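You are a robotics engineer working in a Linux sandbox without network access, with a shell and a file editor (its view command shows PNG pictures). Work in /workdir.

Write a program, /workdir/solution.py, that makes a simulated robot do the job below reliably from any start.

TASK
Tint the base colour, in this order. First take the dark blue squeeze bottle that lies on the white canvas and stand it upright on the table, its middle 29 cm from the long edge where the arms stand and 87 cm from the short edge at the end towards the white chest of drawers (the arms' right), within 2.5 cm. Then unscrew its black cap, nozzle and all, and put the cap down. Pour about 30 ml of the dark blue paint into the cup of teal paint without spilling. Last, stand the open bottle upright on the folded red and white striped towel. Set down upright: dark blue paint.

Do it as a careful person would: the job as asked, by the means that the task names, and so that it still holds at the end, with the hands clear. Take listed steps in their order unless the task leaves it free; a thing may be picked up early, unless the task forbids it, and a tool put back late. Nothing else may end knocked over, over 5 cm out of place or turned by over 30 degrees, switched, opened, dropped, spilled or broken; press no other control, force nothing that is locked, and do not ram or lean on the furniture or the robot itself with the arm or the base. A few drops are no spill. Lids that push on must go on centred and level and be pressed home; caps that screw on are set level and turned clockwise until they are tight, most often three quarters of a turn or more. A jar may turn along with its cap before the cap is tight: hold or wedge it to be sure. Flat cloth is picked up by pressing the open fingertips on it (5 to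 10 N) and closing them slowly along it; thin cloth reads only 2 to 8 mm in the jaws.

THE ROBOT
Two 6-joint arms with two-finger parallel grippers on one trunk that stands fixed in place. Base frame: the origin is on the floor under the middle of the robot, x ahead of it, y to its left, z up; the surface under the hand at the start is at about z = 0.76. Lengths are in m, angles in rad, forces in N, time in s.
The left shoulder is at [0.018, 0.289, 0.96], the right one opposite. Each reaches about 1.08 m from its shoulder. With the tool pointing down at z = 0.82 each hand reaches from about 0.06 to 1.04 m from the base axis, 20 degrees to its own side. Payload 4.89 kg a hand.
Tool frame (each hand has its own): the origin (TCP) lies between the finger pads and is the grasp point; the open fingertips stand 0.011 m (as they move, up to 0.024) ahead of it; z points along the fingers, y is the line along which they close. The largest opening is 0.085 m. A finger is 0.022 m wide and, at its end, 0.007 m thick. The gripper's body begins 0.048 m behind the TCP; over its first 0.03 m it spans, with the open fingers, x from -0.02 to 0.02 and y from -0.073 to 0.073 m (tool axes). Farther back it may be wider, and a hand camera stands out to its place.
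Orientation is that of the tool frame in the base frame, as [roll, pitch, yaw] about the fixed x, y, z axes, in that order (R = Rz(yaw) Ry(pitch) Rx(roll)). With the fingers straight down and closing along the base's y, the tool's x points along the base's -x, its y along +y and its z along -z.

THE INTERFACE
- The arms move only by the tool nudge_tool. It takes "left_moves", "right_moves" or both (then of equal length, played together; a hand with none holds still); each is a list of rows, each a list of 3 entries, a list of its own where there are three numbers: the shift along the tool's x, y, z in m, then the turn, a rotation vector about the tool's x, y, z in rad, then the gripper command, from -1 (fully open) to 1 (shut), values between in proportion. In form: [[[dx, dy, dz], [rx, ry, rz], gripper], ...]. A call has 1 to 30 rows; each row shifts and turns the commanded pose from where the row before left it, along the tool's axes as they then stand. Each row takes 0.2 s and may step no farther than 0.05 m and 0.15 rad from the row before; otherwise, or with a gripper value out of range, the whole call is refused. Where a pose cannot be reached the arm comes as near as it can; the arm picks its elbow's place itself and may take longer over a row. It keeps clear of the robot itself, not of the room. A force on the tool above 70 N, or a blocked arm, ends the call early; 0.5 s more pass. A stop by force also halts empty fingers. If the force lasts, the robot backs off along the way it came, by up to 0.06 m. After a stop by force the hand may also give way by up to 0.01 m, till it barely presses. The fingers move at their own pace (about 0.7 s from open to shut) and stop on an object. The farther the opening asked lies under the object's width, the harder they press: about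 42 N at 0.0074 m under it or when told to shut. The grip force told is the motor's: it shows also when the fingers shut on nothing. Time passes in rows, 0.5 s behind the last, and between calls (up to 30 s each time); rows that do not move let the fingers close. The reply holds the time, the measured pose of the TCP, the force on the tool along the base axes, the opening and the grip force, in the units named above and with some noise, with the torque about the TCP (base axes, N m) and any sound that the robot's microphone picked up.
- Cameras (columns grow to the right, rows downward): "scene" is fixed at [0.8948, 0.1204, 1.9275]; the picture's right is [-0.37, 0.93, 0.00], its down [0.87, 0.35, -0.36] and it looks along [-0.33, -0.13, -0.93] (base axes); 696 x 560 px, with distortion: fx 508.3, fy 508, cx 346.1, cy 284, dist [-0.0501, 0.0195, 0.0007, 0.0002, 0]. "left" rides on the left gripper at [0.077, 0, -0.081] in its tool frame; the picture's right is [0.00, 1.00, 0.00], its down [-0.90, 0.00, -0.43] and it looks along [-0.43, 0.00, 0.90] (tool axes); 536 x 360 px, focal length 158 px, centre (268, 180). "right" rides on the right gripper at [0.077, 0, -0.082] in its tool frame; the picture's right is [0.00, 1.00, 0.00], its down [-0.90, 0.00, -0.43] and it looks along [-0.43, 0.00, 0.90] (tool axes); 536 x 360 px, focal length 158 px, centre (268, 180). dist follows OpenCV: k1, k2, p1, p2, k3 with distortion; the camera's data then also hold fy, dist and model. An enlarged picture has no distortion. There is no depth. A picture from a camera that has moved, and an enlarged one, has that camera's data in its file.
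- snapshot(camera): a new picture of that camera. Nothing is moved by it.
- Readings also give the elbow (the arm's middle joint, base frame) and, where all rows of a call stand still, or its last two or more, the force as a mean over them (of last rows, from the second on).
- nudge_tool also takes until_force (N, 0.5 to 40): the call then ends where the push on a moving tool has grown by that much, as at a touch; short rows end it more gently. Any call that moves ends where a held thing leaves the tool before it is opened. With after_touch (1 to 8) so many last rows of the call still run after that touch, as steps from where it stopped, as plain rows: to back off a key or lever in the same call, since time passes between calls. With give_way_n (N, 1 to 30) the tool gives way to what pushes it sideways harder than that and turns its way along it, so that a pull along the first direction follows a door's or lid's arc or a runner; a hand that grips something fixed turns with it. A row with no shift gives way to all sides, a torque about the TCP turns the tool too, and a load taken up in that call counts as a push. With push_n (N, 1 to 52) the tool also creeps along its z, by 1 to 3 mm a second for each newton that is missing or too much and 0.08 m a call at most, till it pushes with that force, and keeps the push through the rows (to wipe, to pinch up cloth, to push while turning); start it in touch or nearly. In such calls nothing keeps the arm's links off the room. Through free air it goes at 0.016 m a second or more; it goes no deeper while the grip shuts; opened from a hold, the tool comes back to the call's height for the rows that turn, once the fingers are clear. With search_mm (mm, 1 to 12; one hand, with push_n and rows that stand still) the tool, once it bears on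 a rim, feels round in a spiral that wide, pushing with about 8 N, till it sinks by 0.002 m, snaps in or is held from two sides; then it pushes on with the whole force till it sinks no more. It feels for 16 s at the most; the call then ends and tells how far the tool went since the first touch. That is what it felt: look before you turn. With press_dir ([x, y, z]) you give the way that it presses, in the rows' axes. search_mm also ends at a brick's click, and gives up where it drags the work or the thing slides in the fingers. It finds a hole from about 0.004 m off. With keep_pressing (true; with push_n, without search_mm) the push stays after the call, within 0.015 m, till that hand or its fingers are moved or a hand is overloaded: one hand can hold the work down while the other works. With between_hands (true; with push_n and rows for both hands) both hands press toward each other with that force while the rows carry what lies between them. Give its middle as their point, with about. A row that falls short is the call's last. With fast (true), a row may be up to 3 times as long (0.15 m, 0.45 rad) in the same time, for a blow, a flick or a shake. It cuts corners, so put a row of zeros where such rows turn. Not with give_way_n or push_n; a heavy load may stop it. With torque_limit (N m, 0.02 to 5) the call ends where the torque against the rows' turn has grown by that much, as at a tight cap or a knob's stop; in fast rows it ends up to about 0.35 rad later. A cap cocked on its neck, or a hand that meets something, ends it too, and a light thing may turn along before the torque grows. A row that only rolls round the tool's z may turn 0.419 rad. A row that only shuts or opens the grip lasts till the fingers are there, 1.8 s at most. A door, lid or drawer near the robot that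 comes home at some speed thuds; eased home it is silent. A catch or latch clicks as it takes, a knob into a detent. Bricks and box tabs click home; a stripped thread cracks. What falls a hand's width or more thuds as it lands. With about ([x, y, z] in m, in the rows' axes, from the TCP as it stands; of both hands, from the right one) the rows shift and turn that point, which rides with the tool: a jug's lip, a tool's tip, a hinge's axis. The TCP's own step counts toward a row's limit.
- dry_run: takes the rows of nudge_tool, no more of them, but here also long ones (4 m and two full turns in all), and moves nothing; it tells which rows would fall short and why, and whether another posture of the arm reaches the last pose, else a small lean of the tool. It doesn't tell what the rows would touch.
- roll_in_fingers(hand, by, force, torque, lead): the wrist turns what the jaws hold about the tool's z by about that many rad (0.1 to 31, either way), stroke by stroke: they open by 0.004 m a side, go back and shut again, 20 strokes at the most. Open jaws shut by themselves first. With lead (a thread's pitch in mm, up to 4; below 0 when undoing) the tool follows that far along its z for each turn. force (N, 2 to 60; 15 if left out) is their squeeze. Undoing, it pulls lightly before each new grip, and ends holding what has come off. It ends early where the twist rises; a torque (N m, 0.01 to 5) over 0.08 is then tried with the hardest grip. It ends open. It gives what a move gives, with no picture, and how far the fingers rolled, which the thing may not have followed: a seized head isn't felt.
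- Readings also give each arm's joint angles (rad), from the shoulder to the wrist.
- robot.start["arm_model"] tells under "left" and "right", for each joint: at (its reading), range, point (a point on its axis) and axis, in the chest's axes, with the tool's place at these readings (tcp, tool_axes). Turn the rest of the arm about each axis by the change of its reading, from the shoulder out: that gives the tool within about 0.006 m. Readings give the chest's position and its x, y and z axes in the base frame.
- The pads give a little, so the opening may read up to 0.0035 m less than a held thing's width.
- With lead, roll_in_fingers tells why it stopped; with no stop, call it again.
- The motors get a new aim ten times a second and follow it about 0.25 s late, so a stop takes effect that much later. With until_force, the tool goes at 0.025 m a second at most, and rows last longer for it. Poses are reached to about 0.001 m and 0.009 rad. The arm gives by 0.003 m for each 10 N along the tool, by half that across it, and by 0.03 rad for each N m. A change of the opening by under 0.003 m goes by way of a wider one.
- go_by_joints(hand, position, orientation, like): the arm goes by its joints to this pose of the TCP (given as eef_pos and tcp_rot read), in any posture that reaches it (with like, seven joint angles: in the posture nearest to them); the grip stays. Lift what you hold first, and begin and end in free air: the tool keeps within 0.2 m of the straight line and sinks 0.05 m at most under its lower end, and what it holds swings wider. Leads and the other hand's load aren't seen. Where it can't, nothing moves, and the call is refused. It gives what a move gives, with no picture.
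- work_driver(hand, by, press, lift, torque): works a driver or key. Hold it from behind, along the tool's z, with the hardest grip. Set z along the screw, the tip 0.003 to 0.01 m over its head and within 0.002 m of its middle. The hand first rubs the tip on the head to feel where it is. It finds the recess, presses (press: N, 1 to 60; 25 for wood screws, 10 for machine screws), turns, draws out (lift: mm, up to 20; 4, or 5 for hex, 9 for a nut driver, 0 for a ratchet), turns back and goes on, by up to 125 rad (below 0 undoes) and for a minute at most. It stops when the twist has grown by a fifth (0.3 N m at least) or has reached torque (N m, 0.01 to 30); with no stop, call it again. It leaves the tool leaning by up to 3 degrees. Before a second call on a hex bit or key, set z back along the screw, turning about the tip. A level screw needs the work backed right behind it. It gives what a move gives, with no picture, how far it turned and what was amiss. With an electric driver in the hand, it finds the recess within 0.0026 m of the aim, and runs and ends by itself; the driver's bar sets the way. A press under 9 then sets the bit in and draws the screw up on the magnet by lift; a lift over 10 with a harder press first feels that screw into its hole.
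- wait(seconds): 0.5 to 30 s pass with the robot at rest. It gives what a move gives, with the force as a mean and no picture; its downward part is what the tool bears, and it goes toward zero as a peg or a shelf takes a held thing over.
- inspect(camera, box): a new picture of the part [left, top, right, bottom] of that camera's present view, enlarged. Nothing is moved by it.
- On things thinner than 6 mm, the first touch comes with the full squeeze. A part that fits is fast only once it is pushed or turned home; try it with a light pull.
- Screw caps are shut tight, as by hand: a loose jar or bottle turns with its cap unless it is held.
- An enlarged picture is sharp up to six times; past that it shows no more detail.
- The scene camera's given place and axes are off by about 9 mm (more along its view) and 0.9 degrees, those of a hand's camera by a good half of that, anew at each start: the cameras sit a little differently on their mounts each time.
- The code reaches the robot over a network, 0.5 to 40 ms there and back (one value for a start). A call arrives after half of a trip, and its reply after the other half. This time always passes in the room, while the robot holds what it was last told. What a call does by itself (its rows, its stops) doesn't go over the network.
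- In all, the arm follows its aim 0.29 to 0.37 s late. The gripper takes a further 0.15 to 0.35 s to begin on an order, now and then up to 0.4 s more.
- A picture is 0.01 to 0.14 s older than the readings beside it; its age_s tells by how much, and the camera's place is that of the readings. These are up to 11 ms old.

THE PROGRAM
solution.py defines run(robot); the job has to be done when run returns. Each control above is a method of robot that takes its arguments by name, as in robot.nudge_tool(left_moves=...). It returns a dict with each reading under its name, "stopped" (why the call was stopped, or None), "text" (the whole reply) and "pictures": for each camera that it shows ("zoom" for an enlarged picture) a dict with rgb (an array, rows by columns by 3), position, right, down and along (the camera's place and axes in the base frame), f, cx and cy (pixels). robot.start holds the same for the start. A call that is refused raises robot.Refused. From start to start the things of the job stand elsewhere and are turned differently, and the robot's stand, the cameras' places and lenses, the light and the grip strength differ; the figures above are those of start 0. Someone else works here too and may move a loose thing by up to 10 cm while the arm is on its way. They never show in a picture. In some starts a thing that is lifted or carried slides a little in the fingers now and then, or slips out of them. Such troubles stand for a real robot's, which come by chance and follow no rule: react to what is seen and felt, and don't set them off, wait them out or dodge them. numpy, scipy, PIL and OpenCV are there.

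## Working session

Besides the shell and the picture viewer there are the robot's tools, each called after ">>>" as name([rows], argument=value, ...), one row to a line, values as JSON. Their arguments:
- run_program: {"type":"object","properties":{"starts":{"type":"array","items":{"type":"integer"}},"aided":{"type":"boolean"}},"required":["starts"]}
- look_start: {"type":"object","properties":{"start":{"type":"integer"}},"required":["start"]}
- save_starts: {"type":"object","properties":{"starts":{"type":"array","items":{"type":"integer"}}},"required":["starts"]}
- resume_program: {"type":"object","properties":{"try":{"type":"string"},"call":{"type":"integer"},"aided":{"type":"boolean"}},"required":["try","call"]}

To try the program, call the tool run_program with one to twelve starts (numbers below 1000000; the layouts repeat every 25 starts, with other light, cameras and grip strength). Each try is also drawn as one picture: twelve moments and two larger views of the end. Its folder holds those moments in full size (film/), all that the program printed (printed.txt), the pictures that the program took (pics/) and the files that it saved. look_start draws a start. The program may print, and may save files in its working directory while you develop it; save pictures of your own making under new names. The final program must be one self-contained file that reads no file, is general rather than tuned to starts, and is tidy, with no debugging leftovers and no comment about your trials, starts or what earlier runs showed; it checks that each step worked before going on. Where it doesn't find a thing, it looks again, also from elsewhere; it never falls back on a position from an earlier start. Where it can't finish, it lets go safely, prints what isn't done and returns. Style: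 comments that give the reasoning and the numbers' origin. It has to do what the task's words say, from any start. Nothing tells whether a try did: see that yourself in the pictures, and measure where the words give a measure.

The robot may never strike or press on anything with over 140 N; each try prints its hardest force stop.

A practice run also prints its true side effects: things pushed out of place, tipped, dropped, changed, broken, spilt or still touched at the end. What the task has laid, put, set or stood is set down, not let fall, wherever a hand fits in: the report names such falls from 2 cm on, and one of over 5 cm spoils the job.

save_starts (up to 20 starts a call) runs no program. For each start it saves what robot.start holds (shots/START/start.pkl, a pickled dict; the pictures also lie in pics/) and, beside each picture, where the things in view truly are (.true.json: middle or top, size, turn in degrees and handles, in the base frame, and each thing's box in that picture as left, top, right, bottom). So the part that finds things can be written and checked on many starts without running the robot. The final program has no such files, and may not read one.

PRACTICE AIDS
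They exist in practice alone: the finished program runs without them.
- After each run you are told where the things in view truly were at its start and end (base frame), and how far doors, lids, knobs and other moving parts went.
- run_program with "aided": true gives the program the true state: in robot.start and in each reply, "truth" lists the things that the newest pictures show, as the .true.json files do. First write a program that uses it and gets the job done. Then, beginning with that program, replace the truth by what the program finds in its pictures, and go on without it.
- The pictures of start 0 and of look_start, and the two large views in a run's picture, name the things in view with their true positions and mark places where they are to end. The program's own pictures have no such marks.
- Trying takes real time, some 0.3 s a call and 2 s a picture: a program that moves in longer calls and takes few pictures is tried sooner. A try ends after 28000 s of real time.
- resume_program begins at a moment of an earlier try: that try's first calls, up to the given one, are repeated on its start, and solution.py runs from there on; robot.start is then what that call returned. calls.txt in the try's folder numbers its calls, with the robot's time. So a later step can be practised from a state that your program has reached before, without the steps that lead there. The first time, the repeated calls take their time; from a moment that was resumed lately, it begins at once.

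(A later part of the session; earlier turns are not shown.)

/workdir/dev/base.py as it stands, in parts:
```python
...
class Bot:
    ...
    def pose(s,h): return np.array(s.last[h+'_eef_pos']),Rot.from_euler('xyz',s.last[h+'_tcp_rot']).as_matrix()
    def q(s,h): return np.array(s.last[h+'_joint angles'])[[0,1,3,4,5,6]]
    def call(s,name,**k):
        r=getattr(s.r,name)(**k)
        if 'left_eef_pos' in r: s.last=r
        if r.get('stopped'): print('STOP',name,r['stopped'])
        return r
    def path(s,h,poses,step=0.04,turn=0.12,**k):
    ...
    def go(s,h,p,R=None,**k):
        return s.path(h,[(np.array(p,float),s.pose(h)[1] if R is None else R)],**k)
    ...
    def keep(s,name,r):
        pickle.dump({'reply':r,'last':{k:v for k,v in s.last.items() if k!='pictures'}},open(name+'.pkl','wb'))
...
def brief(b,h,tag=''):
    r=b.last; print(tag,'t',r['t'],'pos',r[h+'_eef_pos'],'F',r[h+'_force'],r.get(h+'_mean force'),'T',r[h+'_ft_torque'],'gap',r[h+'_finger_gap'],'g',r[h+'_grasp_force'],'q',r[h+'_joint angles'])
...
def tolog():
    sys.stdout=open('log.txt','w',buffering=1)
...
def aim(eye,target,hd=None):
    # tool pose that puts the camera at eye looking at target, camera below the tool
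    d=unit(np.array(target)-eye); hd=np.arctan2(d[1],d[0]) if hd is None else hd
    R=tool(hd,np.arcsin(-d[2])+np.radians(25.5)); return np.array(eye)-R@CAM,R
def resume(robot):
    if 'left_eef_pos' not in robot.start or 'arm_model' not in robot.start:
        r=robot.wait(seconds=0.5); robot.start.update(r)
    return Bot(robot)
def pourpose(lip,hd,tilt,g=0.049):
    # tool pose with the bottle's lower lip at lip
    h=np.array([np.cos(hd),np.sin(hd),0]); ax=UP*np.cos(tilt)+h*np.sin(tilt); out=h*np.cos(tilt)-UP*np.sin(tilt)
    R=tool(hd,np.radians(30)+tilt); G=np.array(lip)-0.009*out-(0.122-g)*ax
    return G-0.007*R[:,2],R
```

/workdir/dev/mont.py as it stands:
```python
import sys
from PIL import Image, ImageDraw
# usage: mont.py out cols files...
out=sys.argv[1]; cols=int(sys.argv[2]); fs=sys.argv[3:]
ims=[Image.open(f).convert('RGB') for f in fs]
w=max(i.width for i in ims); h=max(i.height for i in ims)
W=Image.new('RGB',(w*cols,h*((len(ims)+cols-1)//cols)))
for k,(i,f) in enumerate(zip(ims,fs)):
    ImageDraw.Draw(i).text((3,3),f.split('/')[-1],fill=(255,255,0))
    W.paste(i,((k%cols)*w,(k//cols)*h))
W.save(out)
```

```bash
cd /workdir && cut -c1-260 runs/008_start0/log.txt | grep -v -e "^right_" -e "^chest" -e elbow; cd runs/008_start0/pics; ls *.png | tr '\n' ' '; python3 /workdir/dev/mont.py /workdir/dev/v.png 3 $(ls *.png | tail -5) ../film/11*
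```

```text
capup t 84.1 pos [0.7154, 0.0002, 0.9447] F [0.0, 0.5, 0.7] None T [0.02, -0.03, 0.02] gap 0.0236 g 41.8 q [0.396, 0.735, 0.0, 1.063, 1.796, 1.569, 2.686]
    bottle {'centre': [0.715, 0.001, 0.821], 'yaw': -19.0, 'tilt': 0, 'foot_top_z': [0.76, 0.882]}
    le cap {'centre': [0.715, 0.001, 0.925], 'yaw': 12.0, 'tilt': 1, 'foot_top_z': [0.918, 0.933]}
STOP nudge_tool stopped in row 10 (left hand): the force on the tool changed by as much as was asked; the commanded pose now lies on the row's line, as far along as the tool got
capdown t 91.9 pos [0.5203, 0.0808, 0.7859] F [-0.3, 1.3, 1.2] None T [0.02, 0.01, -0.03] gap 0.0236 g 41.4 q [0.4, 0.51, 0.0, 1.946, 2.456, 1.571, 0.394]
    bottle {'centre': [0.715, 0.001, 0.821], 'yaw': -19.0, 'tilt': 0, 'foot_top_z': [0.76, 0.882]}
    le cap {'centre': [0.521, 0.081, 0.767], 'yaw': -119.0, 'tilt': 0, 'foot_top_z': [0.76, 0.774]}
watch t 99.4 pos [0.4979, -0.256, 0.9273] F [0.5, 0.2, 0.5] None T [0.02, -0.03, 0.03] gap 0.0505 g 0.1 q [0.775, 0.66, 0.0, 1.655, 3.079, 1.396, -0.173]
30 t 120.9 pos [0.5625, -0.4026, 0.9092] F [0.4, -0.1, -0.7] [-0.01, 0.08, -0.47] T [-0.02, 0.01, -0.01] gap 0.0431 g 39.0 q [-0.447, 0.232, 0.0, 1.943, 1.854, 1.148, -2.258]
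066_left.png 068_left.png 069_zoom.png 077_left.png 081_zoom.png 088_zoom.png 
```

View /workdir/dev/v.png

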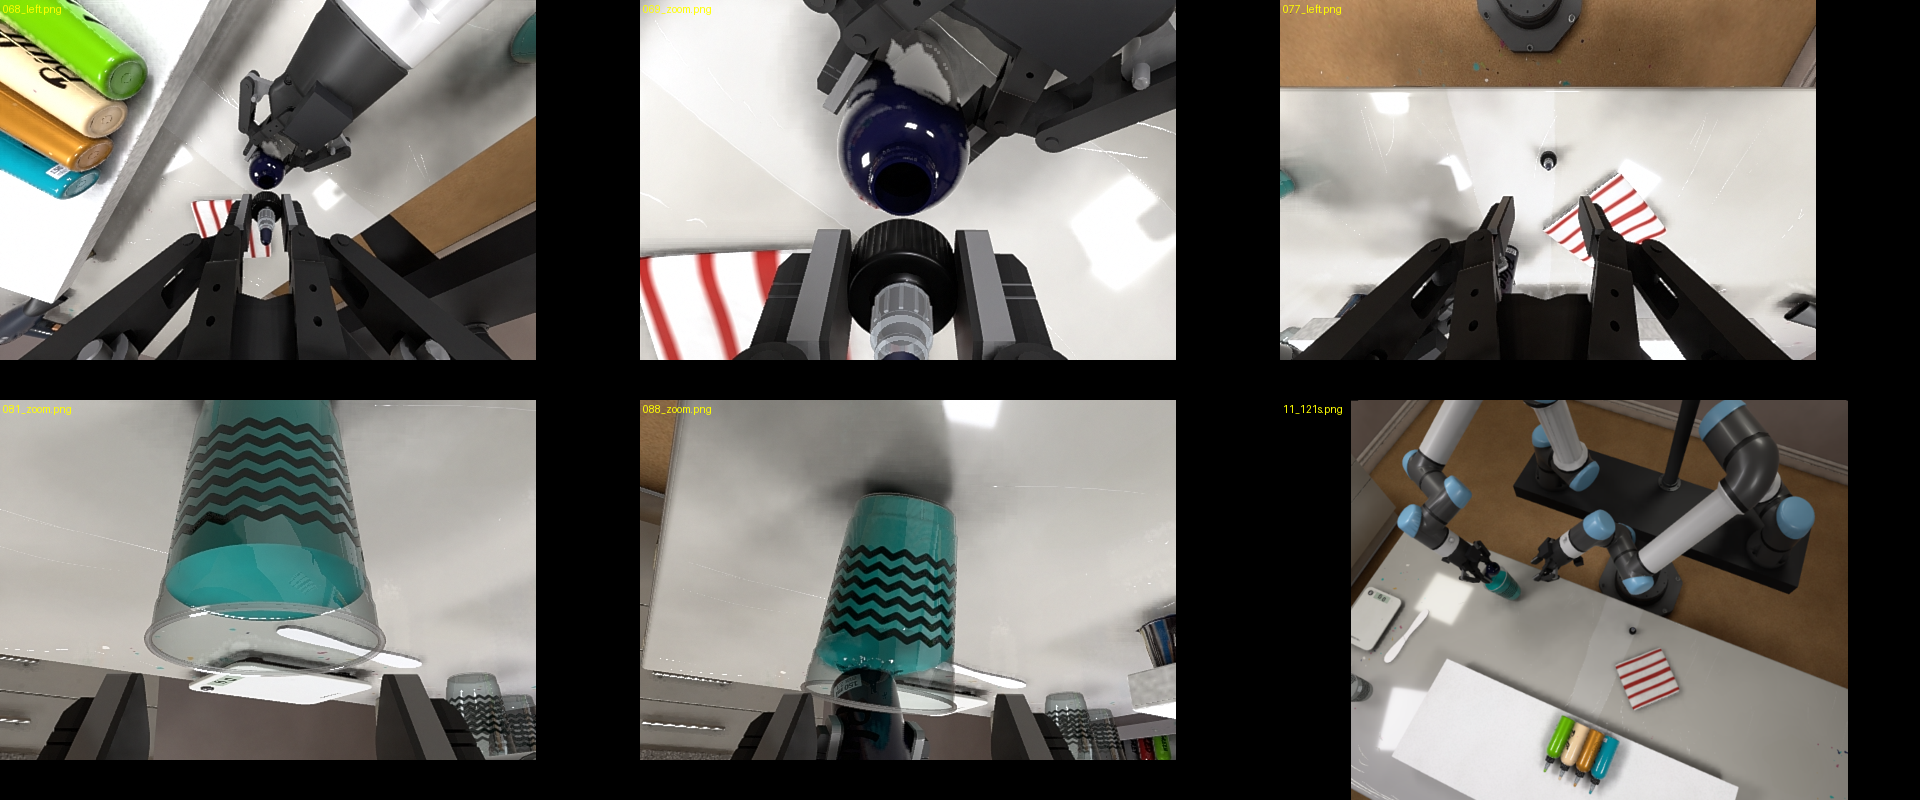

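```bash
cd /workdir && tail -9 runs/008_start0/calls.txt && cat >> dev/base.py <<'E'
def liph(tilt,back=0.06,margin=0.012):
    a=np.linspace(0,-0.122,62); r=np.interp(-a,[0,0.010,0.024,0.122],[0.010,0.010,0.022,0.022])-0.009
    x=a*np.sin(tilt)+r*np.cos(tilt); z=a*np.cos(tilt)-r*np.sin(tilt)
    return margin-z[x>-back].min()
E
cat > dev/e6.py <<'E'
def run(robot):
    tolog(); b=resume(robot); D=np.radians; h='right'; L='left'
    C=np.array([0.553,-0.346,0.872]); hd=D(100); hv=np.array([np.cos(hd),np.sin(hd),0])
    p,R=aim(np.array([0.42,-0.16,0.99]),C+[0,0,0.02]); b.go(L,p,R); brief(b,L,'watch')
    def P(t): return pourpose(C-0.01*hv+[0,0,liph(D(t))],hd,D(t))
    b.path(h,[P(t) for t in range(0,45,5)],step=0.01,turn=0.05)
    for t in range(45,100,5):
        b.go(h,*P(t),step=0.005,turn=0.03)
        b.keep('a%d'%t,b.call('inspect',camera='left',box=[198,130,338,230]))
        r=b.call('wait',seconds=8); brief(b,h,str(t))
        b.keep('b%d'%t,b.call('inspect',camera='left',box=[198,130,338,230]))
    print(r['text']); print(b.call('snapshot',camera='left')['truth'])
    b.path(h,[P(t) for t in range(90,-5,-5)],step=0.01,turn=0.09)
E
cat dev/base.py dev/e6.py > solution.py
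```

```text
62 95.0 s snapshot
63 96.4 s nudge_tool
64 99.4 s nudge_tool
65 99.4 s inspect
66 103.0 s nudge_tool
67 107.6 s nudge_tool
68 110.4 s nudge_tool
69 120.9 s wait
70 120.9 s inspect
```

>>> resume_program(try="runs/008_start0", call=67, aided=true)

```text
start 0: the program ran to its end; ended at 225 s after 48 calls; force stops 0; side effects: navy bottle is still touched; picture: runs/009_start0/film.png
truly, at the start (base frame, m): dark blue paint bottle middle [0.926, -0.041, 0.87], turned -92.0 degrees; table middle top [0.755, 0.05, 0.76], turned -90.0 degrees; paint cup middle [0.553, -0.346, 0.816], turned -87.0 degrees; folded tea towel middle [0.65, 0.181, 0.768], turned -136.0 degrees
truly, at the end (base frame, m): dark blue paint bottle middle [0.556, -0.364, 0.945], turned -19.0 degrees; table middle top [0.755, 0.05, 0.76], turned -90.0 degrees; paint cup middle [0.553, -0.346, 0.816], turned -87.0 degrees; folded tea towel middle [0.65, 0.181, 0.768], turned -136.0 degrees; stand cup middle [0.887, -0.375, 0.786], turned -10.0 degrees; dark blue paint bottle nozzle middle [0.521, 0.081, 0.785], turned to 0.0 degrees (shut 0.0, open 180.0); dark blue paint bottle cap middle [0.521, 0.081, 0.767], turned -119.0 degrees; paint stirrer middle [0.83, -0.615, 0.762], turned -8.0 degrees
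truly, parts that move: dark blue paint bottle nozzle turns from 0 (shut) to 180 (open) degrees: 0 at the start, 0 to 0 on the way, 0 at the end; green paint bottle nozzle turns from 0 (shut) to 180 (open) degrees: 0 at the start, 0 to 0 on the way, 0 at the end; cream paint bottle nozzle turns from 0 (shut) to 180 (open) degrees: 0 at the start, 0 to 0 on the way, 0 at the end; gold paint bottle nozzle turns from 0 (shut) to 180 (open) degrees: 0 at the start, 0 to 0 on the way, 0 at the end; white paint scale tare button slides from 0 (shut) to 2 (open) mm: -0 at the start, -0 to -0 on the way, -0 at the end
```

```bash
cd /workdir && cut -c1-150 runs/009_start0/log.txt | grep -v -e "^right_" -e "^left_" -e "^chest" -e elbow; grep -o "{'name': 'paint cup[^}]*}" runs/009_start0/log.txt; cd runs/009_start0/pics; python3 - <<'E'
import glob,numpy as np,cv2
fs=sorted(glob.glob('*zoom.png'))[-22:]
ims=[cv2.imread(f)[::-1,::-1][:,110:426] for f in fs[4:]]
cv2.imwrite('/workdir/dev/v.png',np.vstack([np.hstack(ims[i:i+6]) for i in (0,6,12)]))
E
```

```text
watch t 108.6 pos [0.4854, -0.2505, 0.9804] F [0.7, -0.3, 0.7] None T [0.01, 0.02, 0.03] gap 0.0502 g 0.1 q [0.808, 0.555, 0.0, 1.625, 2.894, 1.482, -
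45 t 122.5 pos [0.5652, -0.4146, 0.9224] F [-1.1, 0.2, -1.6] [-0.03, 0.08, -1.62] T [-0.02, 0.01, 0.0] gap 0.043 g 41.2 q [-0.37, 0.168, 0.0, 1.965, 1
50 t 132.2 pos [0.5656, -0.4176, 0.9174] F [0.2, -1.4, -2.0] [0.0, -0.06, -1.66] T [0.0, -0.01, -0.01] gap 0.043 g 41.5 q [-0.34, 0.166, 0.0, 1.984, 2
55 t 141.9 pos [0.5659, -0.42, 0.9141] F [0.7, 0.0, -2.0] [0.0, -0.06, -1.65] T [0.02, 0.0, -0.02] gap 0.043 g 41.1 q [-0.307, 0.159, 0.0, 2.007, 2.12
60 t 151.7 pos [0.5664, -0.423, 0.9116] F [-0.4, -0.2, -0.9] [0.07, -0.02, -1.67] T [0.03, 0.01, -0.01] gap 0.043 g 41.3 q [-0.272, 0.161, 0.0, 2.025,
65 t 161.4 pos [0.5667, -0.4236, 0.9112] F [-1.1, 0.0, -1.3] [-0.13, -0.02, -1.71] T [0.0, 0.04, 0.01] gap 0.043 g 40.6 q [-0.236, 0.162, 0.0, 2.037, 
70 t 171.1 pos [0.5668, -0.4257, 0.9088] F [0.5, -1.0, -1.3] [-0.02, 0.06, -1.6] T [0.02, -0.04, -0.01] gap 0.043 g 41.1 q [-0.201, 0.166, 0.0, 2.059,
75 t 181.1 pos [0.5677, -0.4255, 0.9103] F [-0.8, -1.1, -1.6] [0.07, -0.14, -1.44] T [-0.03, 0.01, 0.01] gap 0.043 g 41.7 q [-0.157, 0.178, 0.0, 2.061
80 t 190.8 pos [0.5668, -0.4259, 0.9093] F [-0.2, 0.3, -1.3] [-0.09, 0.06, -1.43] T [-0.01, -0.03, 0.0] gap 0.043 g 40.9 q [-0.12, 0.187, 0.0, 2.082, 
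85 t 200.5 pos [0.568, -0.425, 0.9122] F [0.1, 0.2, -1.1] [-0.01, 0.01, -1.07] T [0.0, -0.03, 0.01] gap 0.043 g 40.6 q [-0.079, 0.202, 0.0, 2.08, 2.39
90 t 210.2 pos [0.5663, -0.4237, 0.9115] F [-0.4, 0.5, -0.6] [-0.01, 0.09, -0.81] T [-0.02, 0.01, 0.0] gap 0.043 g 40.8 q [-0.04, 0.22, 0.0, 2.094, 2.
95 t 220.2 pos [0.5668, -0.4241, 0.9158] F [-0.1, -0.5, 0.7] [0.01, 0.0, -0.61] T [-0.02, -0.01, 0.0] gap 0.043 g 39.6 q [-0.003, 0.237, 0.0, 2.098, 2
t: 220.2
[{'name': 'dark blue paint bottle', 'centre': [0.565, -0.416, 0.909], 'size': [0.044, 0.043, 0.122], 'yaw': 13.0, 'tilt': 95, 'foot_top_z': [0.874, 0.
{'name': 'paint cup', 'centre': [0.553, -0.346, 0.816], 'size': [0.09, 0.09, 0.112], 'yaw': -87.0, 'tilt': 0, 'foot_top_z': [0.76, 0.872]}
```

View /workdir/dev/v.png

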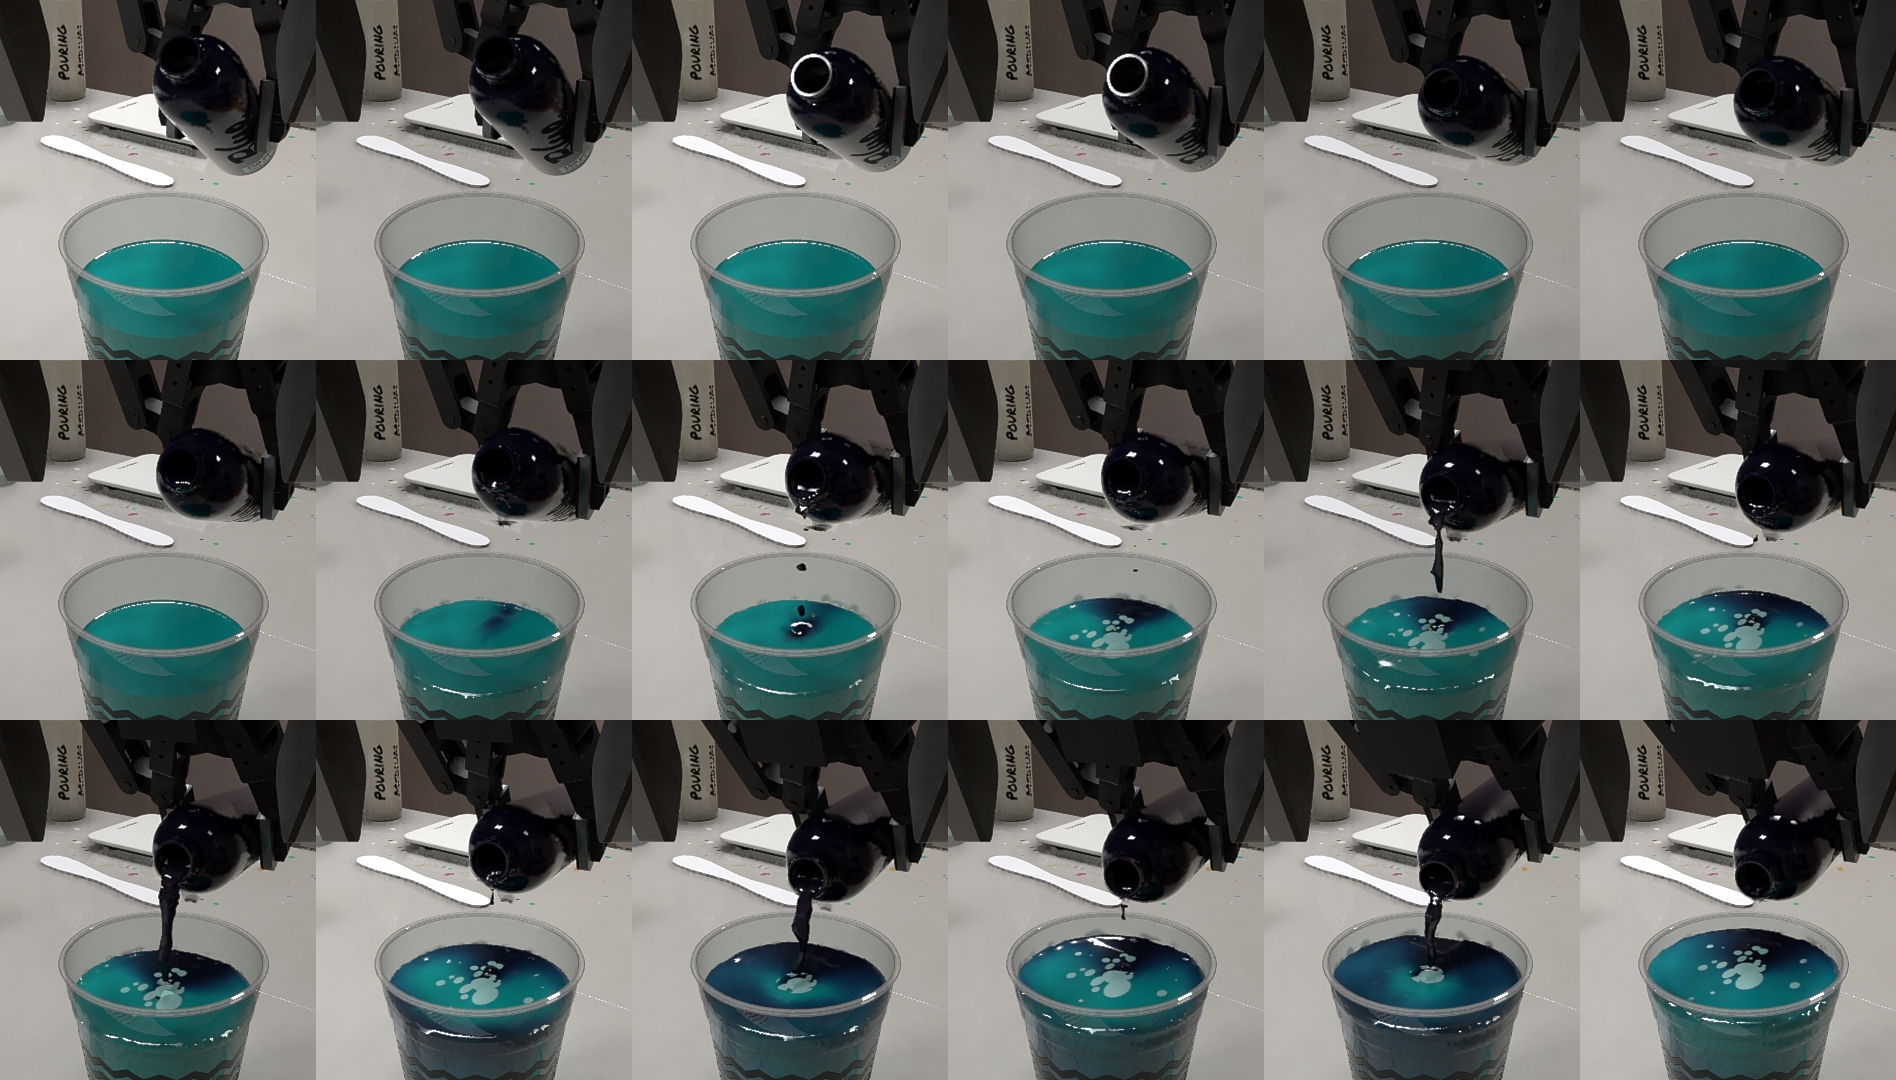

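```bash
cd /workdir && cat > dev/g2.py <<'E'
exec(open('dev/base.py').read())
def proj(p,X):
    d=np.asarray(X)-p['position']; z=d@p['along']; return np.stack([p['cx']+p['f']*(d@p['right'])/z,p['cy']+p['f']*(d@p['down'])/z],-1)
ims=[]
for n in ('b65','b75','b80','b95'):
    d=pickle.load(open(f'runs/009_start0/{n}.pkl','rb')); pic=d['reply']['pictures']['zoom']
    im=cv2.resize(pic['rgb'][:270,140:400],None,fx=3,fy=3,interpolation=cv2.INTER_CUBIC); ims.append(im[::-1,::-1])
print({k:v for k,v in pic.items() if k!='rgb'})
cv2.imwrite('dev/v.png',np.vstack([np.hstack(ims[:2]),np.hstack(ims[2:])])[...,::-1])
E
python3 dev/g2.py
```

```text
{'position': array([ 0.4207, -0.1593,  0.9911]), 'right': array([0.8131, 0.582 , 0.0035]), 'down': array([ 0.2281, -0.3243,  0.918 ]), 'along': array([ 0.5354, -0.7457, -0.3965]), 'f': 568.7, 'cx': 268.0, 'cy': 180.0, 'age_s': 0.031}
```

View /workdir/dev/v.png

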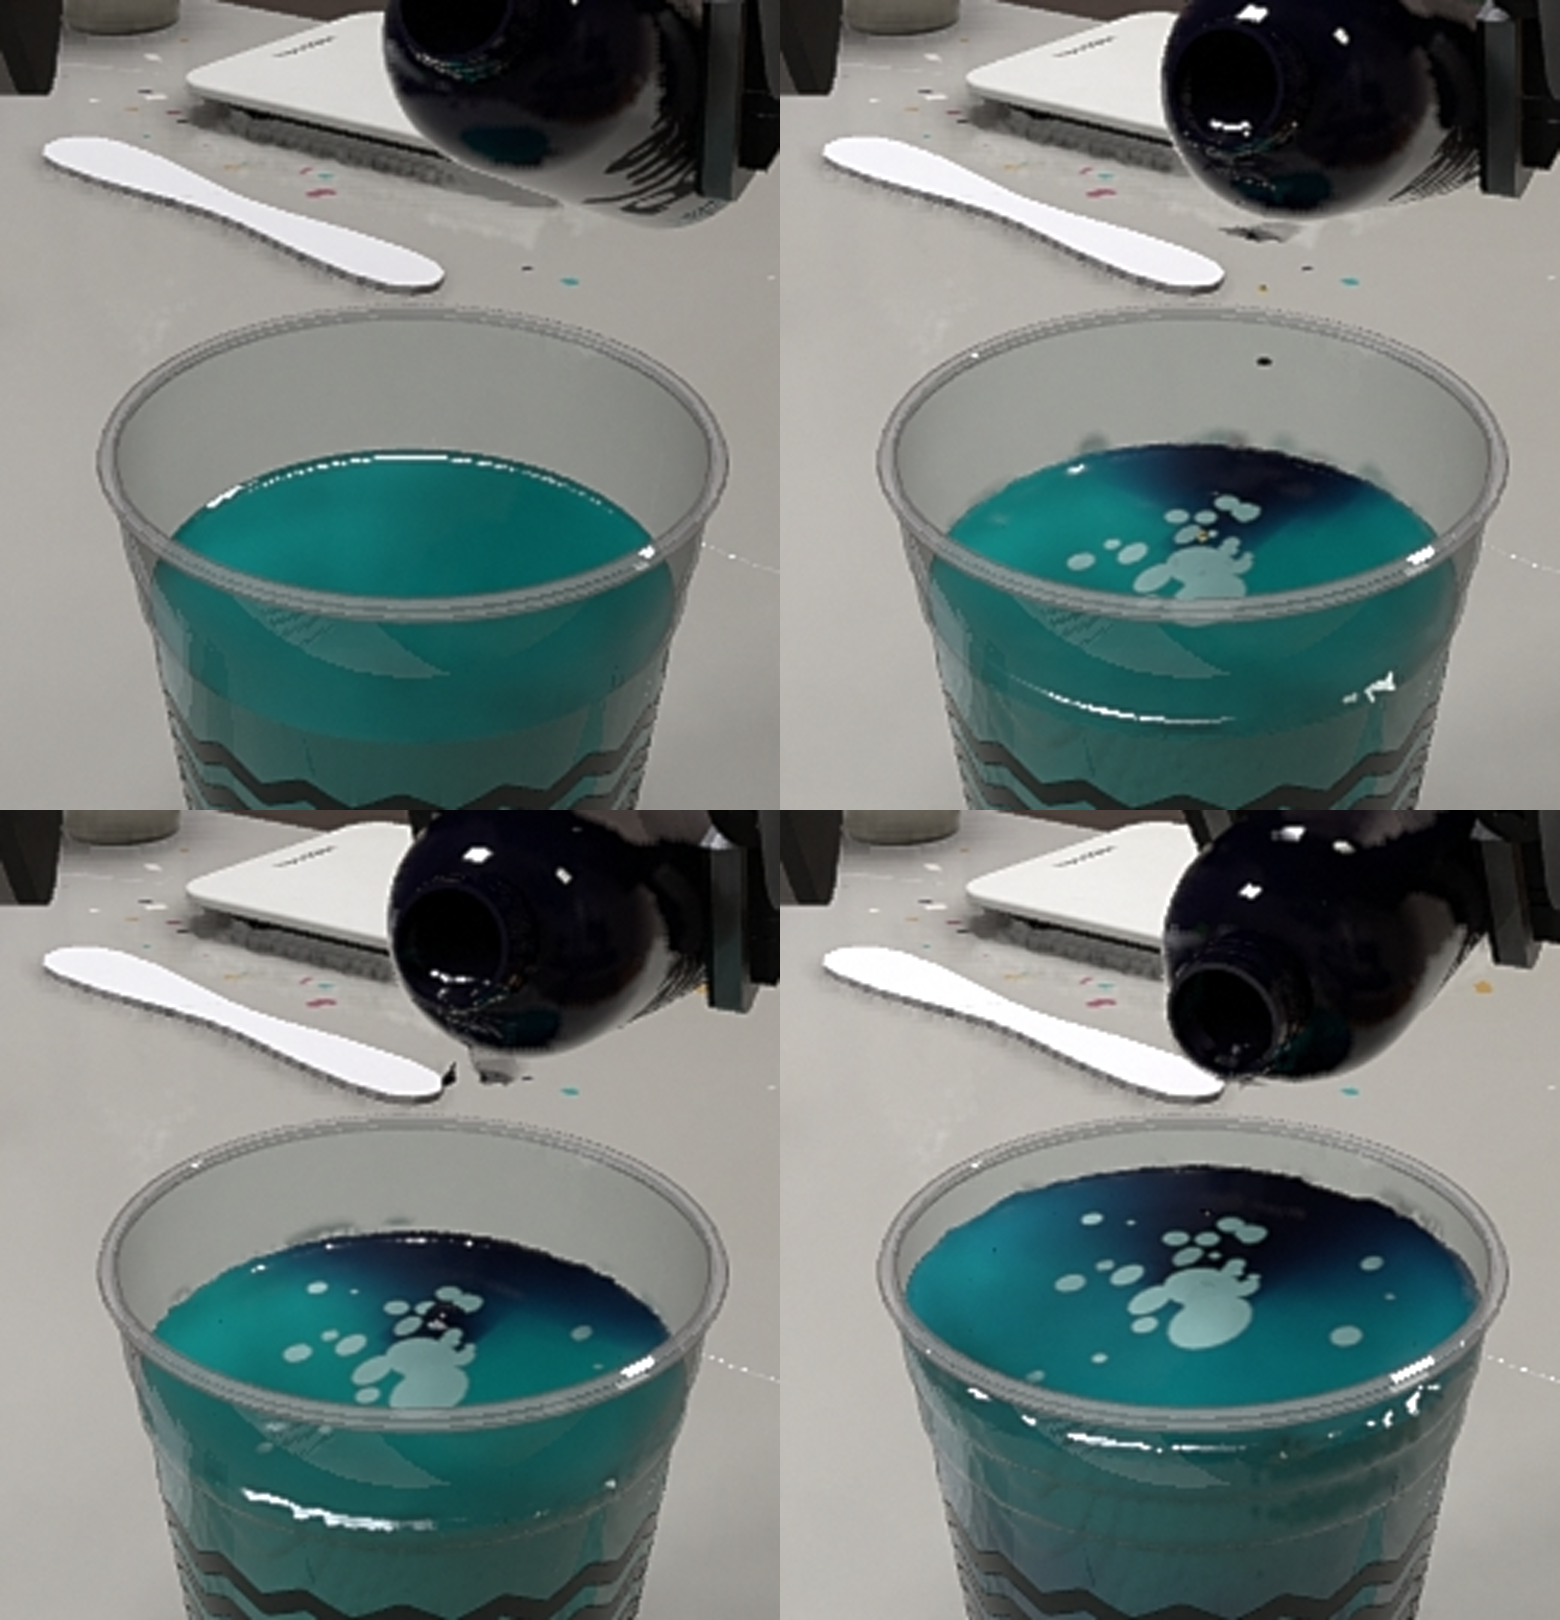

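```bash
cd /workdir && sed -n 66,72p runs/009_start0/calls.txt && cat > dev/e7.py <<'E'
def run(robot):
    tolog(); b=resume(robot); D=np.radians; h='right'; L='left'
    C=np.array([0.553,-0.346,0.872]); hd=D(100); hv=np.array([np.cos(hd),np.sin(hd),0])
    p,R=aim(np.array([0.44,-0.16,0.99]),C+[0,0,-0.02]); b.go(L,p,R); brief(b,L,'watch')
    def P(t): return pourpose(C+0.005*hv+[0,0,liph(D(t))],hd,D(t))
    def weigh():
        w=[b.call('wait',seconds=30)['right_mean force'][2] for i in range(4)]; print('weight',w,np.mean(w))
    def pic(n): b.keep(n,b.call('inspect',camera='left',box=[223,150,313,210]))
    b.path(h,[P(t) for t in range(0,65,5)],step=0.01,turn=0.05)
    weigh(); pic('p0')
    for T in (76,81,90):
        b.path(h,[P(t) for t in np.linspace(60,T,5)],step=0.01,turn=0.06); print(T,np.degrees(np.arcsin(-b.pose(h)[1][2,0])))
        for k in range(5):
            pic('p%d_%d'%(T,k)); b.call('wait',seconds=1.5)
        b.path(h,[P(t) for t in np.linspace(T,60,3)],step=0.02,turn=0.12)
        pic('p%d_8'%T); weigh(); pic('p%d_9'%T)
E
cat dev/base.py dev/e7.py > solution.py
```

```text
66 103.0 s nudge_tool
67 107.6 s nudge_tool
68 108.6 s nudge_tool
69 112.7 s nudge_tool
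70 113.9 s nudge_tool
71 114.0 s inspect
72 122.5 s wait
```

>>> resume_program(try="runs/008_start0", call=67, aided=true)

```text
start 0: the program crashed; ended at 138 s after 3 calls; force stops 0; side effects: navy bottle is still touched; picture: runs/010_start0/film.png
truly, at the start (base frame, m): dark blue paint bottle middle [0.926, -0.041, 0.87], turned -92.0 degrees; table middle top [0.755, 0.05, 0.76], turned -90.0 degrees; paint cup middle [0.553, -0.346, 0.816], turned -87.0 degrees; folded tea towel middle [0.65, 0.181, 0.768], turned -136.0 degrees
truly, at the end (base frame, m): dark blue paint bottle middle [0.563, -0.402, 0.91], turned -6.0 degrees; table middle top [0.755, 0.05, 0.76], turned -90.0 degrees; paint cup middle [0.553, -0.346, 0.816], turned -87.0 degrees; folded tea towel middle [0.65, 0.181, 0.768], turned -136.0 degrees; stand cup middle [0.887, -0.375, 0.786], turned -10.0 degrees; paint stirrer middle [0.83, -0.615, 0.762], turned -8.0 degrees; dark blue paint bottle nozzle middle [0.521, 0.081, 0.785], turned to 0.0 degrees (shut 0.0, open 180.0); dark blue paint bottle cap middle [0.521, 0.081, 0.767], turned -119.0 degrees
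truly, parts that move: dark blue paint bottle nozzle turns from 0 (shut) to 180 (open) degrees: 0 at the start, 0 to 0 on the way, 0 at the end
Traceback (most recent call last):
  File "solution.py", line 117, in run
    weigh(); pic('p0')
    ~~~~~^^
  File "solution.py", line 114, in weigh
    w=[b.call('wait',seconds=30)['right_mean force'][2] for i in range(4)]; print('weight',w,np.mean(w))
       ~~~~~~^^^^^^^^^^^^^^^^^^^
  File "solution.py", line 44, in call
    r=getattr(s.r,name)(**k)
Refused: the controller broke the call off; the robot may have moved
```

```bash
cd /workdir && ls runs && tail -5 runs/010_start0/calls.txt && cat runs/010_start0/log.txt | cut -c1-200; ls runs/010_start0 runs/010_start0/film; ls dev
```

```text
002_start1
004_start0
005_start0
006_start0
007_start0
008_start0
009_start0
010_start0
65 99.4 s inspect
66 103.0 s nudge_tool
67 107.6 s nudge_tool
68 108.6 s nudge_tool
69 114.4 s nudge_tool
watch t 108.6 pos [0.4964, -0.2531, 0.9623] F [0.8, -0.3, 0.6] None T [0.0, 0.03, 0.02] gap 0.0502 g 0.1 q [0.791, 0.59, 0.0, 1.508, 2.644, 1.452, -0.201]
runs/010_start0:
calls.txt
film
film.png
log.txt
printed.txt
solution.py

runs/010_start0/film:
00_103s.png
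01_103s.png
02_109s.png
03_109s.png
04_109s.png
05_114s.png
06_114s.png
07_138s.png
08_138s.png
09_138s.png
10_138s.png
11_138s.png
base.py
e1.py
e2.py
e3.py
e4.py
e5.py
e6.py
e7.py
g1.py
g2.py
list.py
m0.png
m18.png
m9.png
mont.py
v.png
```

```bash
cd /workdir && ls -l --time-style=full-iso -d runs/*/log.txt runs/*/solution.py dev/e*.py dev/g*.py | awk '{print $7,$9}' | sort | cut -c1-8,19-; ls -l --time-style=full-iso runs/009_start0/*.pkl | awk '{print $7,$9}' | sort | cut -c1-8,19- | tr '\n' ' '
```

```text
05:45:20 dev/e1.py
05:45:54 runs/004_start0/solution.py
05:48:59 dev/e2.py
05:49:32 runs/005_start0/solution.py
05:51:44 dev/e3.py
05:52:23 runs/006_start0/solution.py
05:52:29 runs/006_start0/log.txt
05:53:10 dev/g1.py
05:53:39 dev/e4.py
05:54:19 runs/007_start0/solution.py
05:57:19 runs/007_start0/log.txt
05:58:28 dev/e5.py
05:58:49 runs/008_start0/solution.py
06:03:35 runs/008_start0/log.txt
06:05:20 dev/e6.py
06:05:49 runs/009_start0/solution.py
07:02:46 runs/009_start0/log.txt
07:11:15 dev/g2.py
07:13:16 dev/e7.py
07:13:50 runs/010_start0/solution.py
07:14:03 runs/010_start0/log.txt
06:08:06 runs/009_start0/a45.pkl 06:09:40 runs/009_start0/b45.pkl 06:09:55 runs/009_start0/a50.pkl 06:11:13 runs/009_start0/b50.pkl 06:11:27 runs/009_start0/a55.pkl 06:13:01 runs/009_start0/b55.pkl 06:13:18 runs/009_start0/a60.pkl 06:14:50 runs/009_start0/b60.pkl 06:15:09 runs/009_start0/a65.pkl 06:16:49 runs/009_start0/b65.pkl 06:17:07 runs/009_start0/a70.pkl 06:21:52 runs/009_start0/b70.pkl 06:22:45 runs/009_start0/a75.pkl 06:29:18 runs/009_start0/b75.pkl 06:30:07 runs/009_start0/a80.pkl 06:37:22 runs/009_start0/b80.pkl 06:38:38 runs/009_start0/a85.pkl 06:45:10 runs/009_start0/b85.pkl 06:46:17 runs/009_start0/a90.pkl 06:53:53 runs/009_start0/b90.pkl 06:55:17 runs/009_start0/a95.pkl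 07:02:42 runs/009_start0/b95.pkl 
```

```bash
cd /workdir && cat > dev/g3.py <<'E'
exec(open('dev/base.py').read())
from scipy.ndimage import map_coordinates, gaussian_filter
def proj(p,X):
    d=np.asarray(X)-p['position']; z=d@p['along']; return np.stack([p['cx']+p['f']*(d@p['right'])/z,p['cy']+p['f']*(d@p['down'])/z],-1)
def load(f): return pickle.load(open(f,'rb'))['reply']['pictures']['zoom']
def ring(c,r,a): return np.stack([c[0]+r*np.cos(a),c[1]+r*np.sin(a),c[2]+0*a],-1)
def samp(im,uv): return map_coordinates(im,[uv[...,1],uv[...,0]],order=1,mode='nearest')
def level(pic,c,r0,z0):
    far=np.arctan2(*(c[:2]-pic['position'][:2])[::-1]); a=far+np.linspace(-1.0,1.0,61)
    dz=np.arange(-0.004,0.024,0.0001); red=gaussian_filter(pic['rgb'][...,0].astype(float),0.7)
    P=np.array([samp(red,proj(pic,ring([c[0],c[1],z0+d],r0+0.14*d,a))) for d in dz])
    prof=np.median(P,axis=1); g=np.gradient(prof); k=np.argmax(g*(prof<0.85*np.max(prof)))
    lo=prof[max(0,k-25):k-10].mean(); hi=prof[k+10:k+25].mean(); j=k-10+np.argmax(prof[k-10:]>(lo+hi)/2)
    return dz[j]-0.0001*(prof[j]-(lo+hi)/2)/(prof[j]-prof[j-1])
if __name__=='__main__':
    pic=load('runs/009_start0/b65.pkl'); im=pic['rgb'].astype(float)
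    # outer rim of the cup, picked by hand in the enlarged view: left, right, far, near
    pts=np.array([[98,460],[728,460],[413,307],[413,621]],float); uv=np.c_[399-(pts[:,0]-1)/3,269-(pts[:,1]-1)/3]
    a=np.linspace(0,2*np.pi,2000)
    def ext(c,r): q=proj(pic,ring(c,r,a)); return np.array([q[:,0].max(),q[:,0].min(),q[:,1].max(),q[:,1].min()])
    obs=np.array([uv[0,0],uv[1,0],uv[2,1],uv[3,1]])
    s=least_squares(lambda x:ext(x,0.045)-obs,[0.553,-0.346,0.872]); print('rim',s.x,s.fun); c=s.x
    obs2=np.array([399-152/3,399-674/3,269-449/3,269-741/3])
    s=least_squares(lambda x:ext([c[0],c[1],x[0]],x[1])-obs2,[0.845,0.039]); print('level',s.x,c[2]-s.x[0],s.fun); z0,r0=s.x
    base=level(pic,c,r0,z0); W=dict(zip(range(45,100,5),[1.62,1.66,1.65,1.67,1.71,1.6,1.44,1.43,1.07,.81,.61]))
    for t in range(55,100,5):
        o=[]
        for k in 'ab':
            d=level(load(f'runs/009_start0/{k}{t}.pkl'),c,r0,z0)-base; o+=[d*1000,1e6*d*np.pi*(r0+0.07*d)**2]
        print(t,np.round(o,2),'g',round((1.662-W[t])/9.81*1000,1))
E
python3 dev/g3.py
```

```text
rim [ 0.5451 -0.3371  0.8706] [ 0.1421 -0.1415 -0.3442  0.2455]
level [0.8471 0.0387] 0.023468726306399068 [ 0.1498  0.7306  0.5975 -0.4514]
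55 [-0.07 -0.33 -0.01 -0.06] g 1.2
60 [-0.05 -0.25 -0.01 -0.04] g -0.8
65 [-0.   -0.01  0.    0.  ] g -4.9
70 [-0.06 -0.26 -0.41 -1.91] g 6.3
75 [-0.34 -1.6   0.79  3.71] g 22.6
80 [ 1.34  6.34  4.8  22.97] g 23.6
85 [ 5.02 24.04  8.37 40.57] g 60.3
90 [ 9.02 43.82 13.12 64.64] g 86.9
95 [13.36 65.9  16.39 81.69] g 107.2
```

```bash
cd /workdir && cat > dev/e7.py <<'E'
def run(robot):
    tolog(); b=resume(robot); D=np.radians; h='right'; L='left'
    inner=b.call
    def timed(name,**k):
        t0=time.time(); s0=b.last['t']; r=inner(name,**k)
        if name!='inspect': print('      ',name,'sim %.1f'%(b.last['t']-s0),'real %.0f'%(time.time()-t0),'t',b.last['t'])
        b.cost=(time.time()-t0)/max(0.1,b.last['t']-s0); return r
    b.call=timed
    C=np.array([0.553,-0.346,0.872]); hd=D(100); hv=np.array([np.cos(hd),np.sin(hd),0])
    p,R=aim(np.array([0.44,-0.16,0.99]),C+[0,0,-0.02]); b.go(L,p,R); brief(b,L,'watch')
    def P(t): return pourpose(C+0.005*hv+[0,0,liph(D(t))],hd,D(t))
    def weigh(n):
        w=[b.call('wait',seconds=15)['right_mean force'][2] for i in range(n)]; print('weight',w,np.mean(w))
    def pic(n): b.keep(n,b.call('inspect',camera='left',box=[223,150,313,210]))
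    b.go(h,*P(0)); weigh(12); pic('p0')
    for T in (80,92):
        b.path(h,[P(t) for t in np.linspace(0,60,9)[1:]],step=0.03,turn=0.14)
        b.path(h,[P(t) for t in np.linspace(60,T,5)[1:]],step=0.02,turn=0.14); print(T,np.degrees(np.arcsin(-b.pose(h)[1][2,0])))
        for k in range(5):
            pic('p%d_%d'%(T,k)); b.call('wait',seconds=0.5)
        pic('p%d_5'%T)
        b.path(h,[P(t) for t in np.linspace(T,0,13)[1:]],step=0.03,turn=0.14)
        pic('p%d_6'%T)
        for k in range(8):
            b.call('wait',seconds=1)
            if b.cost<4: break
        pic('p%d_7'%T)
        if b.cost>=4: return
        weigh(12); pic('p%d_8'%T)
E
cat dev/base.py dev/e7.py > solution.py
```

```text
(no output)
```

>>> resume_program(try="runs/008_start0", call=67, aided=true)

```text
start 0: the program ran to its end; ended at 319 s after 39 calls; force stops 0; side effects: navy bottle is still touched; picture: runs/011_start0/film.png
truly, at the start (base frame, m): dark blue paint bottle middle [0.926, -0.041, 0.87], turned -92.0 degrees; table middle top [0.755, 0.05, 0.76], turned -90.0 degrees; paint cup middle [0.553, -0.346, 0.816], turned -87.0 degrees; folded tea towel middle [0.65, 0.181, 0.768], turned -136.0 degrees
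truly, at the end (base frame, m): dark blue paint bottle middle [0.553, -0.352, 0.939], turned -20.0 degrees; table middle top [0.755, 0.05, 0.76], turned -90.0 degrees; paint cup middle [0.553, -0.346, 0.816], turned -87.0 degrees; folded tea towel middle [0.65, 0.181, 0.768], turned -136.0 degrees; stand cup middle [0.887, -0.375, 0.786], turned -10.0 degrees; dark blue paint bottle nozzle middle [0.521, 0.081, 0.785], turned to 0.0 degrees (shut 0.0, open 180.0); dark blue paint bottle cap middle [0.521, 0.081, 0.767], turned -119.0 degrees; paint stirrer middle [0.83, -0.615, 0.762], turned -8.0 degrees
truly, parts that move: dark blue paint bottle nozzle turns from 0 (shut) to 180 (open) degrees: 0 at the start, 0 to 0 on the way, 0 at the end
```

```bash
cd /workdir && cut -c1-170 runs/011_start0/log.txt | uniq -w 28 -c; ls runs/011_start0/*.pkl | xargs -n1 basename | tr '\n' ' '
```

```text
      1        nudge_tool sim 1.0 real 2 t 108.6
      1 watch t 108.6 pos [0.4964, -0.2531, 0.9623] F [0.8, -0.3, 0.6] None T [0.0, 0.03, 0.02] gap 0.0502 g 0.1 q [0.791, 0.59, 0.0, 1.508, 2.644, 1.452, -0.201]
      1        nudge_tool sim 0.8 real 3 t 109.4
      1        wait sim 15.5 real 29 t 124.9
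      1        wait sim 15.5 real 28 t 140.4
      1        wait sim 15.5 real 30 t 155.9
      1        wait sim 15.5 real 23 t 171.4
      1        wait sim 15.5 real 28 t 186.9
      2        wait sim 15.5 real 24 t 202.4
      1        wait sim 15.5 real 32 t 233.4
      2        wait sim 15.5 real 27 t 248.9
      1        wait sim 15.5 real 28 t 279.9
      1        wait sim 15.5 real 25 t 295.4
      1 weight [-1.66, -1.58, -1.62, -1.58, -1.6, -1.7, -1.7, -1.69, -1.59, -1.62, -1.64, -1.71] -1.6408333333333334
      1        nudge_tool sim 2.2 real 21 t 297.6
      1        nudge_tool sim 1.5 real 17 t 299.1
      1 80 -20.1108186090919
      1        wait sim 1.0 real 16 t 300.1
      1        wait sim 1.0 real 15 t 301.1
      2        wait sim 1.0 real 14 t 302.1
      1        wait sim 1.0 real 12 t 304.1
      1        nudge_tool sim 3.0 real 36 t 307.1
      1        wait sim 1.5 real 12 t 308.6
      1        wait sim 1.5 real 11 t 310.1
      1        wait sim 1.5 real 13 t 311.6
      1        wait sim 1.5 real 11 t 313.1
      1        wait sim 1.6 real 10 t 314.7
      3        wait sim 1.5 real 10 t 316.2
p0.pkl p80_0.pkl p80_1.pkl p80_2.pkl p80_3.pkl p80_4.pkl p80_5.pkl p80_6.pkl p80_7.pkl 
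```

```bash
cd /workdir && cat > dev/g4.py <<'E'
exec(open('dev/g3.py').read().split("if __name__")[0])
import glob,sys
run=sys.argv[1]
fs=[f'{run}/p0.pkl']+sorted(glob.glob(f'{run}/p[1-9]*_*.pkl'))
pic=load(fs[0]); im=pic['rgb'].astype(float)
c=np.array([0.5451,-0.3371,0.8706]); r0=0.0387; z0=0.8471
base=level(pic,c,r0,z0); print(base); ims=[]
for f in fs:
    p=load(f); d=level(p,c,r0,z0)-base; print(f,pickle.load(open(f,'rb'))['last']['t'],round(d*1000,2),round(1e6*d*np.pi*(r0+0.07*d)**2,1)); ims.append(p['rgb'][::-1,::-1][:,60:476])
while len(ims)%3: ims.append(0*ims[0])
cv2.imwrite('dev/v.png',np.vstack([np.hstack(ims[i:i+3]) for i in range(0,len(ims),3)])[...,::-1])
E
python3 dev/g4.py runs/011_start0
```

```text
0.0006002108696647478
runs/011_start0/p0.pkl 295.4 0.0 0.0
runs/011_start0/p80_0.pkl 299.1 0.19 0.9
runs/011_start0/p80_1.pkl 300.1 1.77 8.4
runs/011_start0/p80_2.pkl 301.1 3.19 15.2
runs/011_start0/p80_3.pkl 302.1 3.67 17.5
runs/011_start0/p80_4.pkl 303.1 4.02 19.2
runs/011_start0/p80_5.pkl 304.1 4.35 20.8
runs/011_start0/p80_6.pkl 307.1 9.06 44.0
runs/011_start0/p80_7.pkl 319.2 8.8 42.7
```

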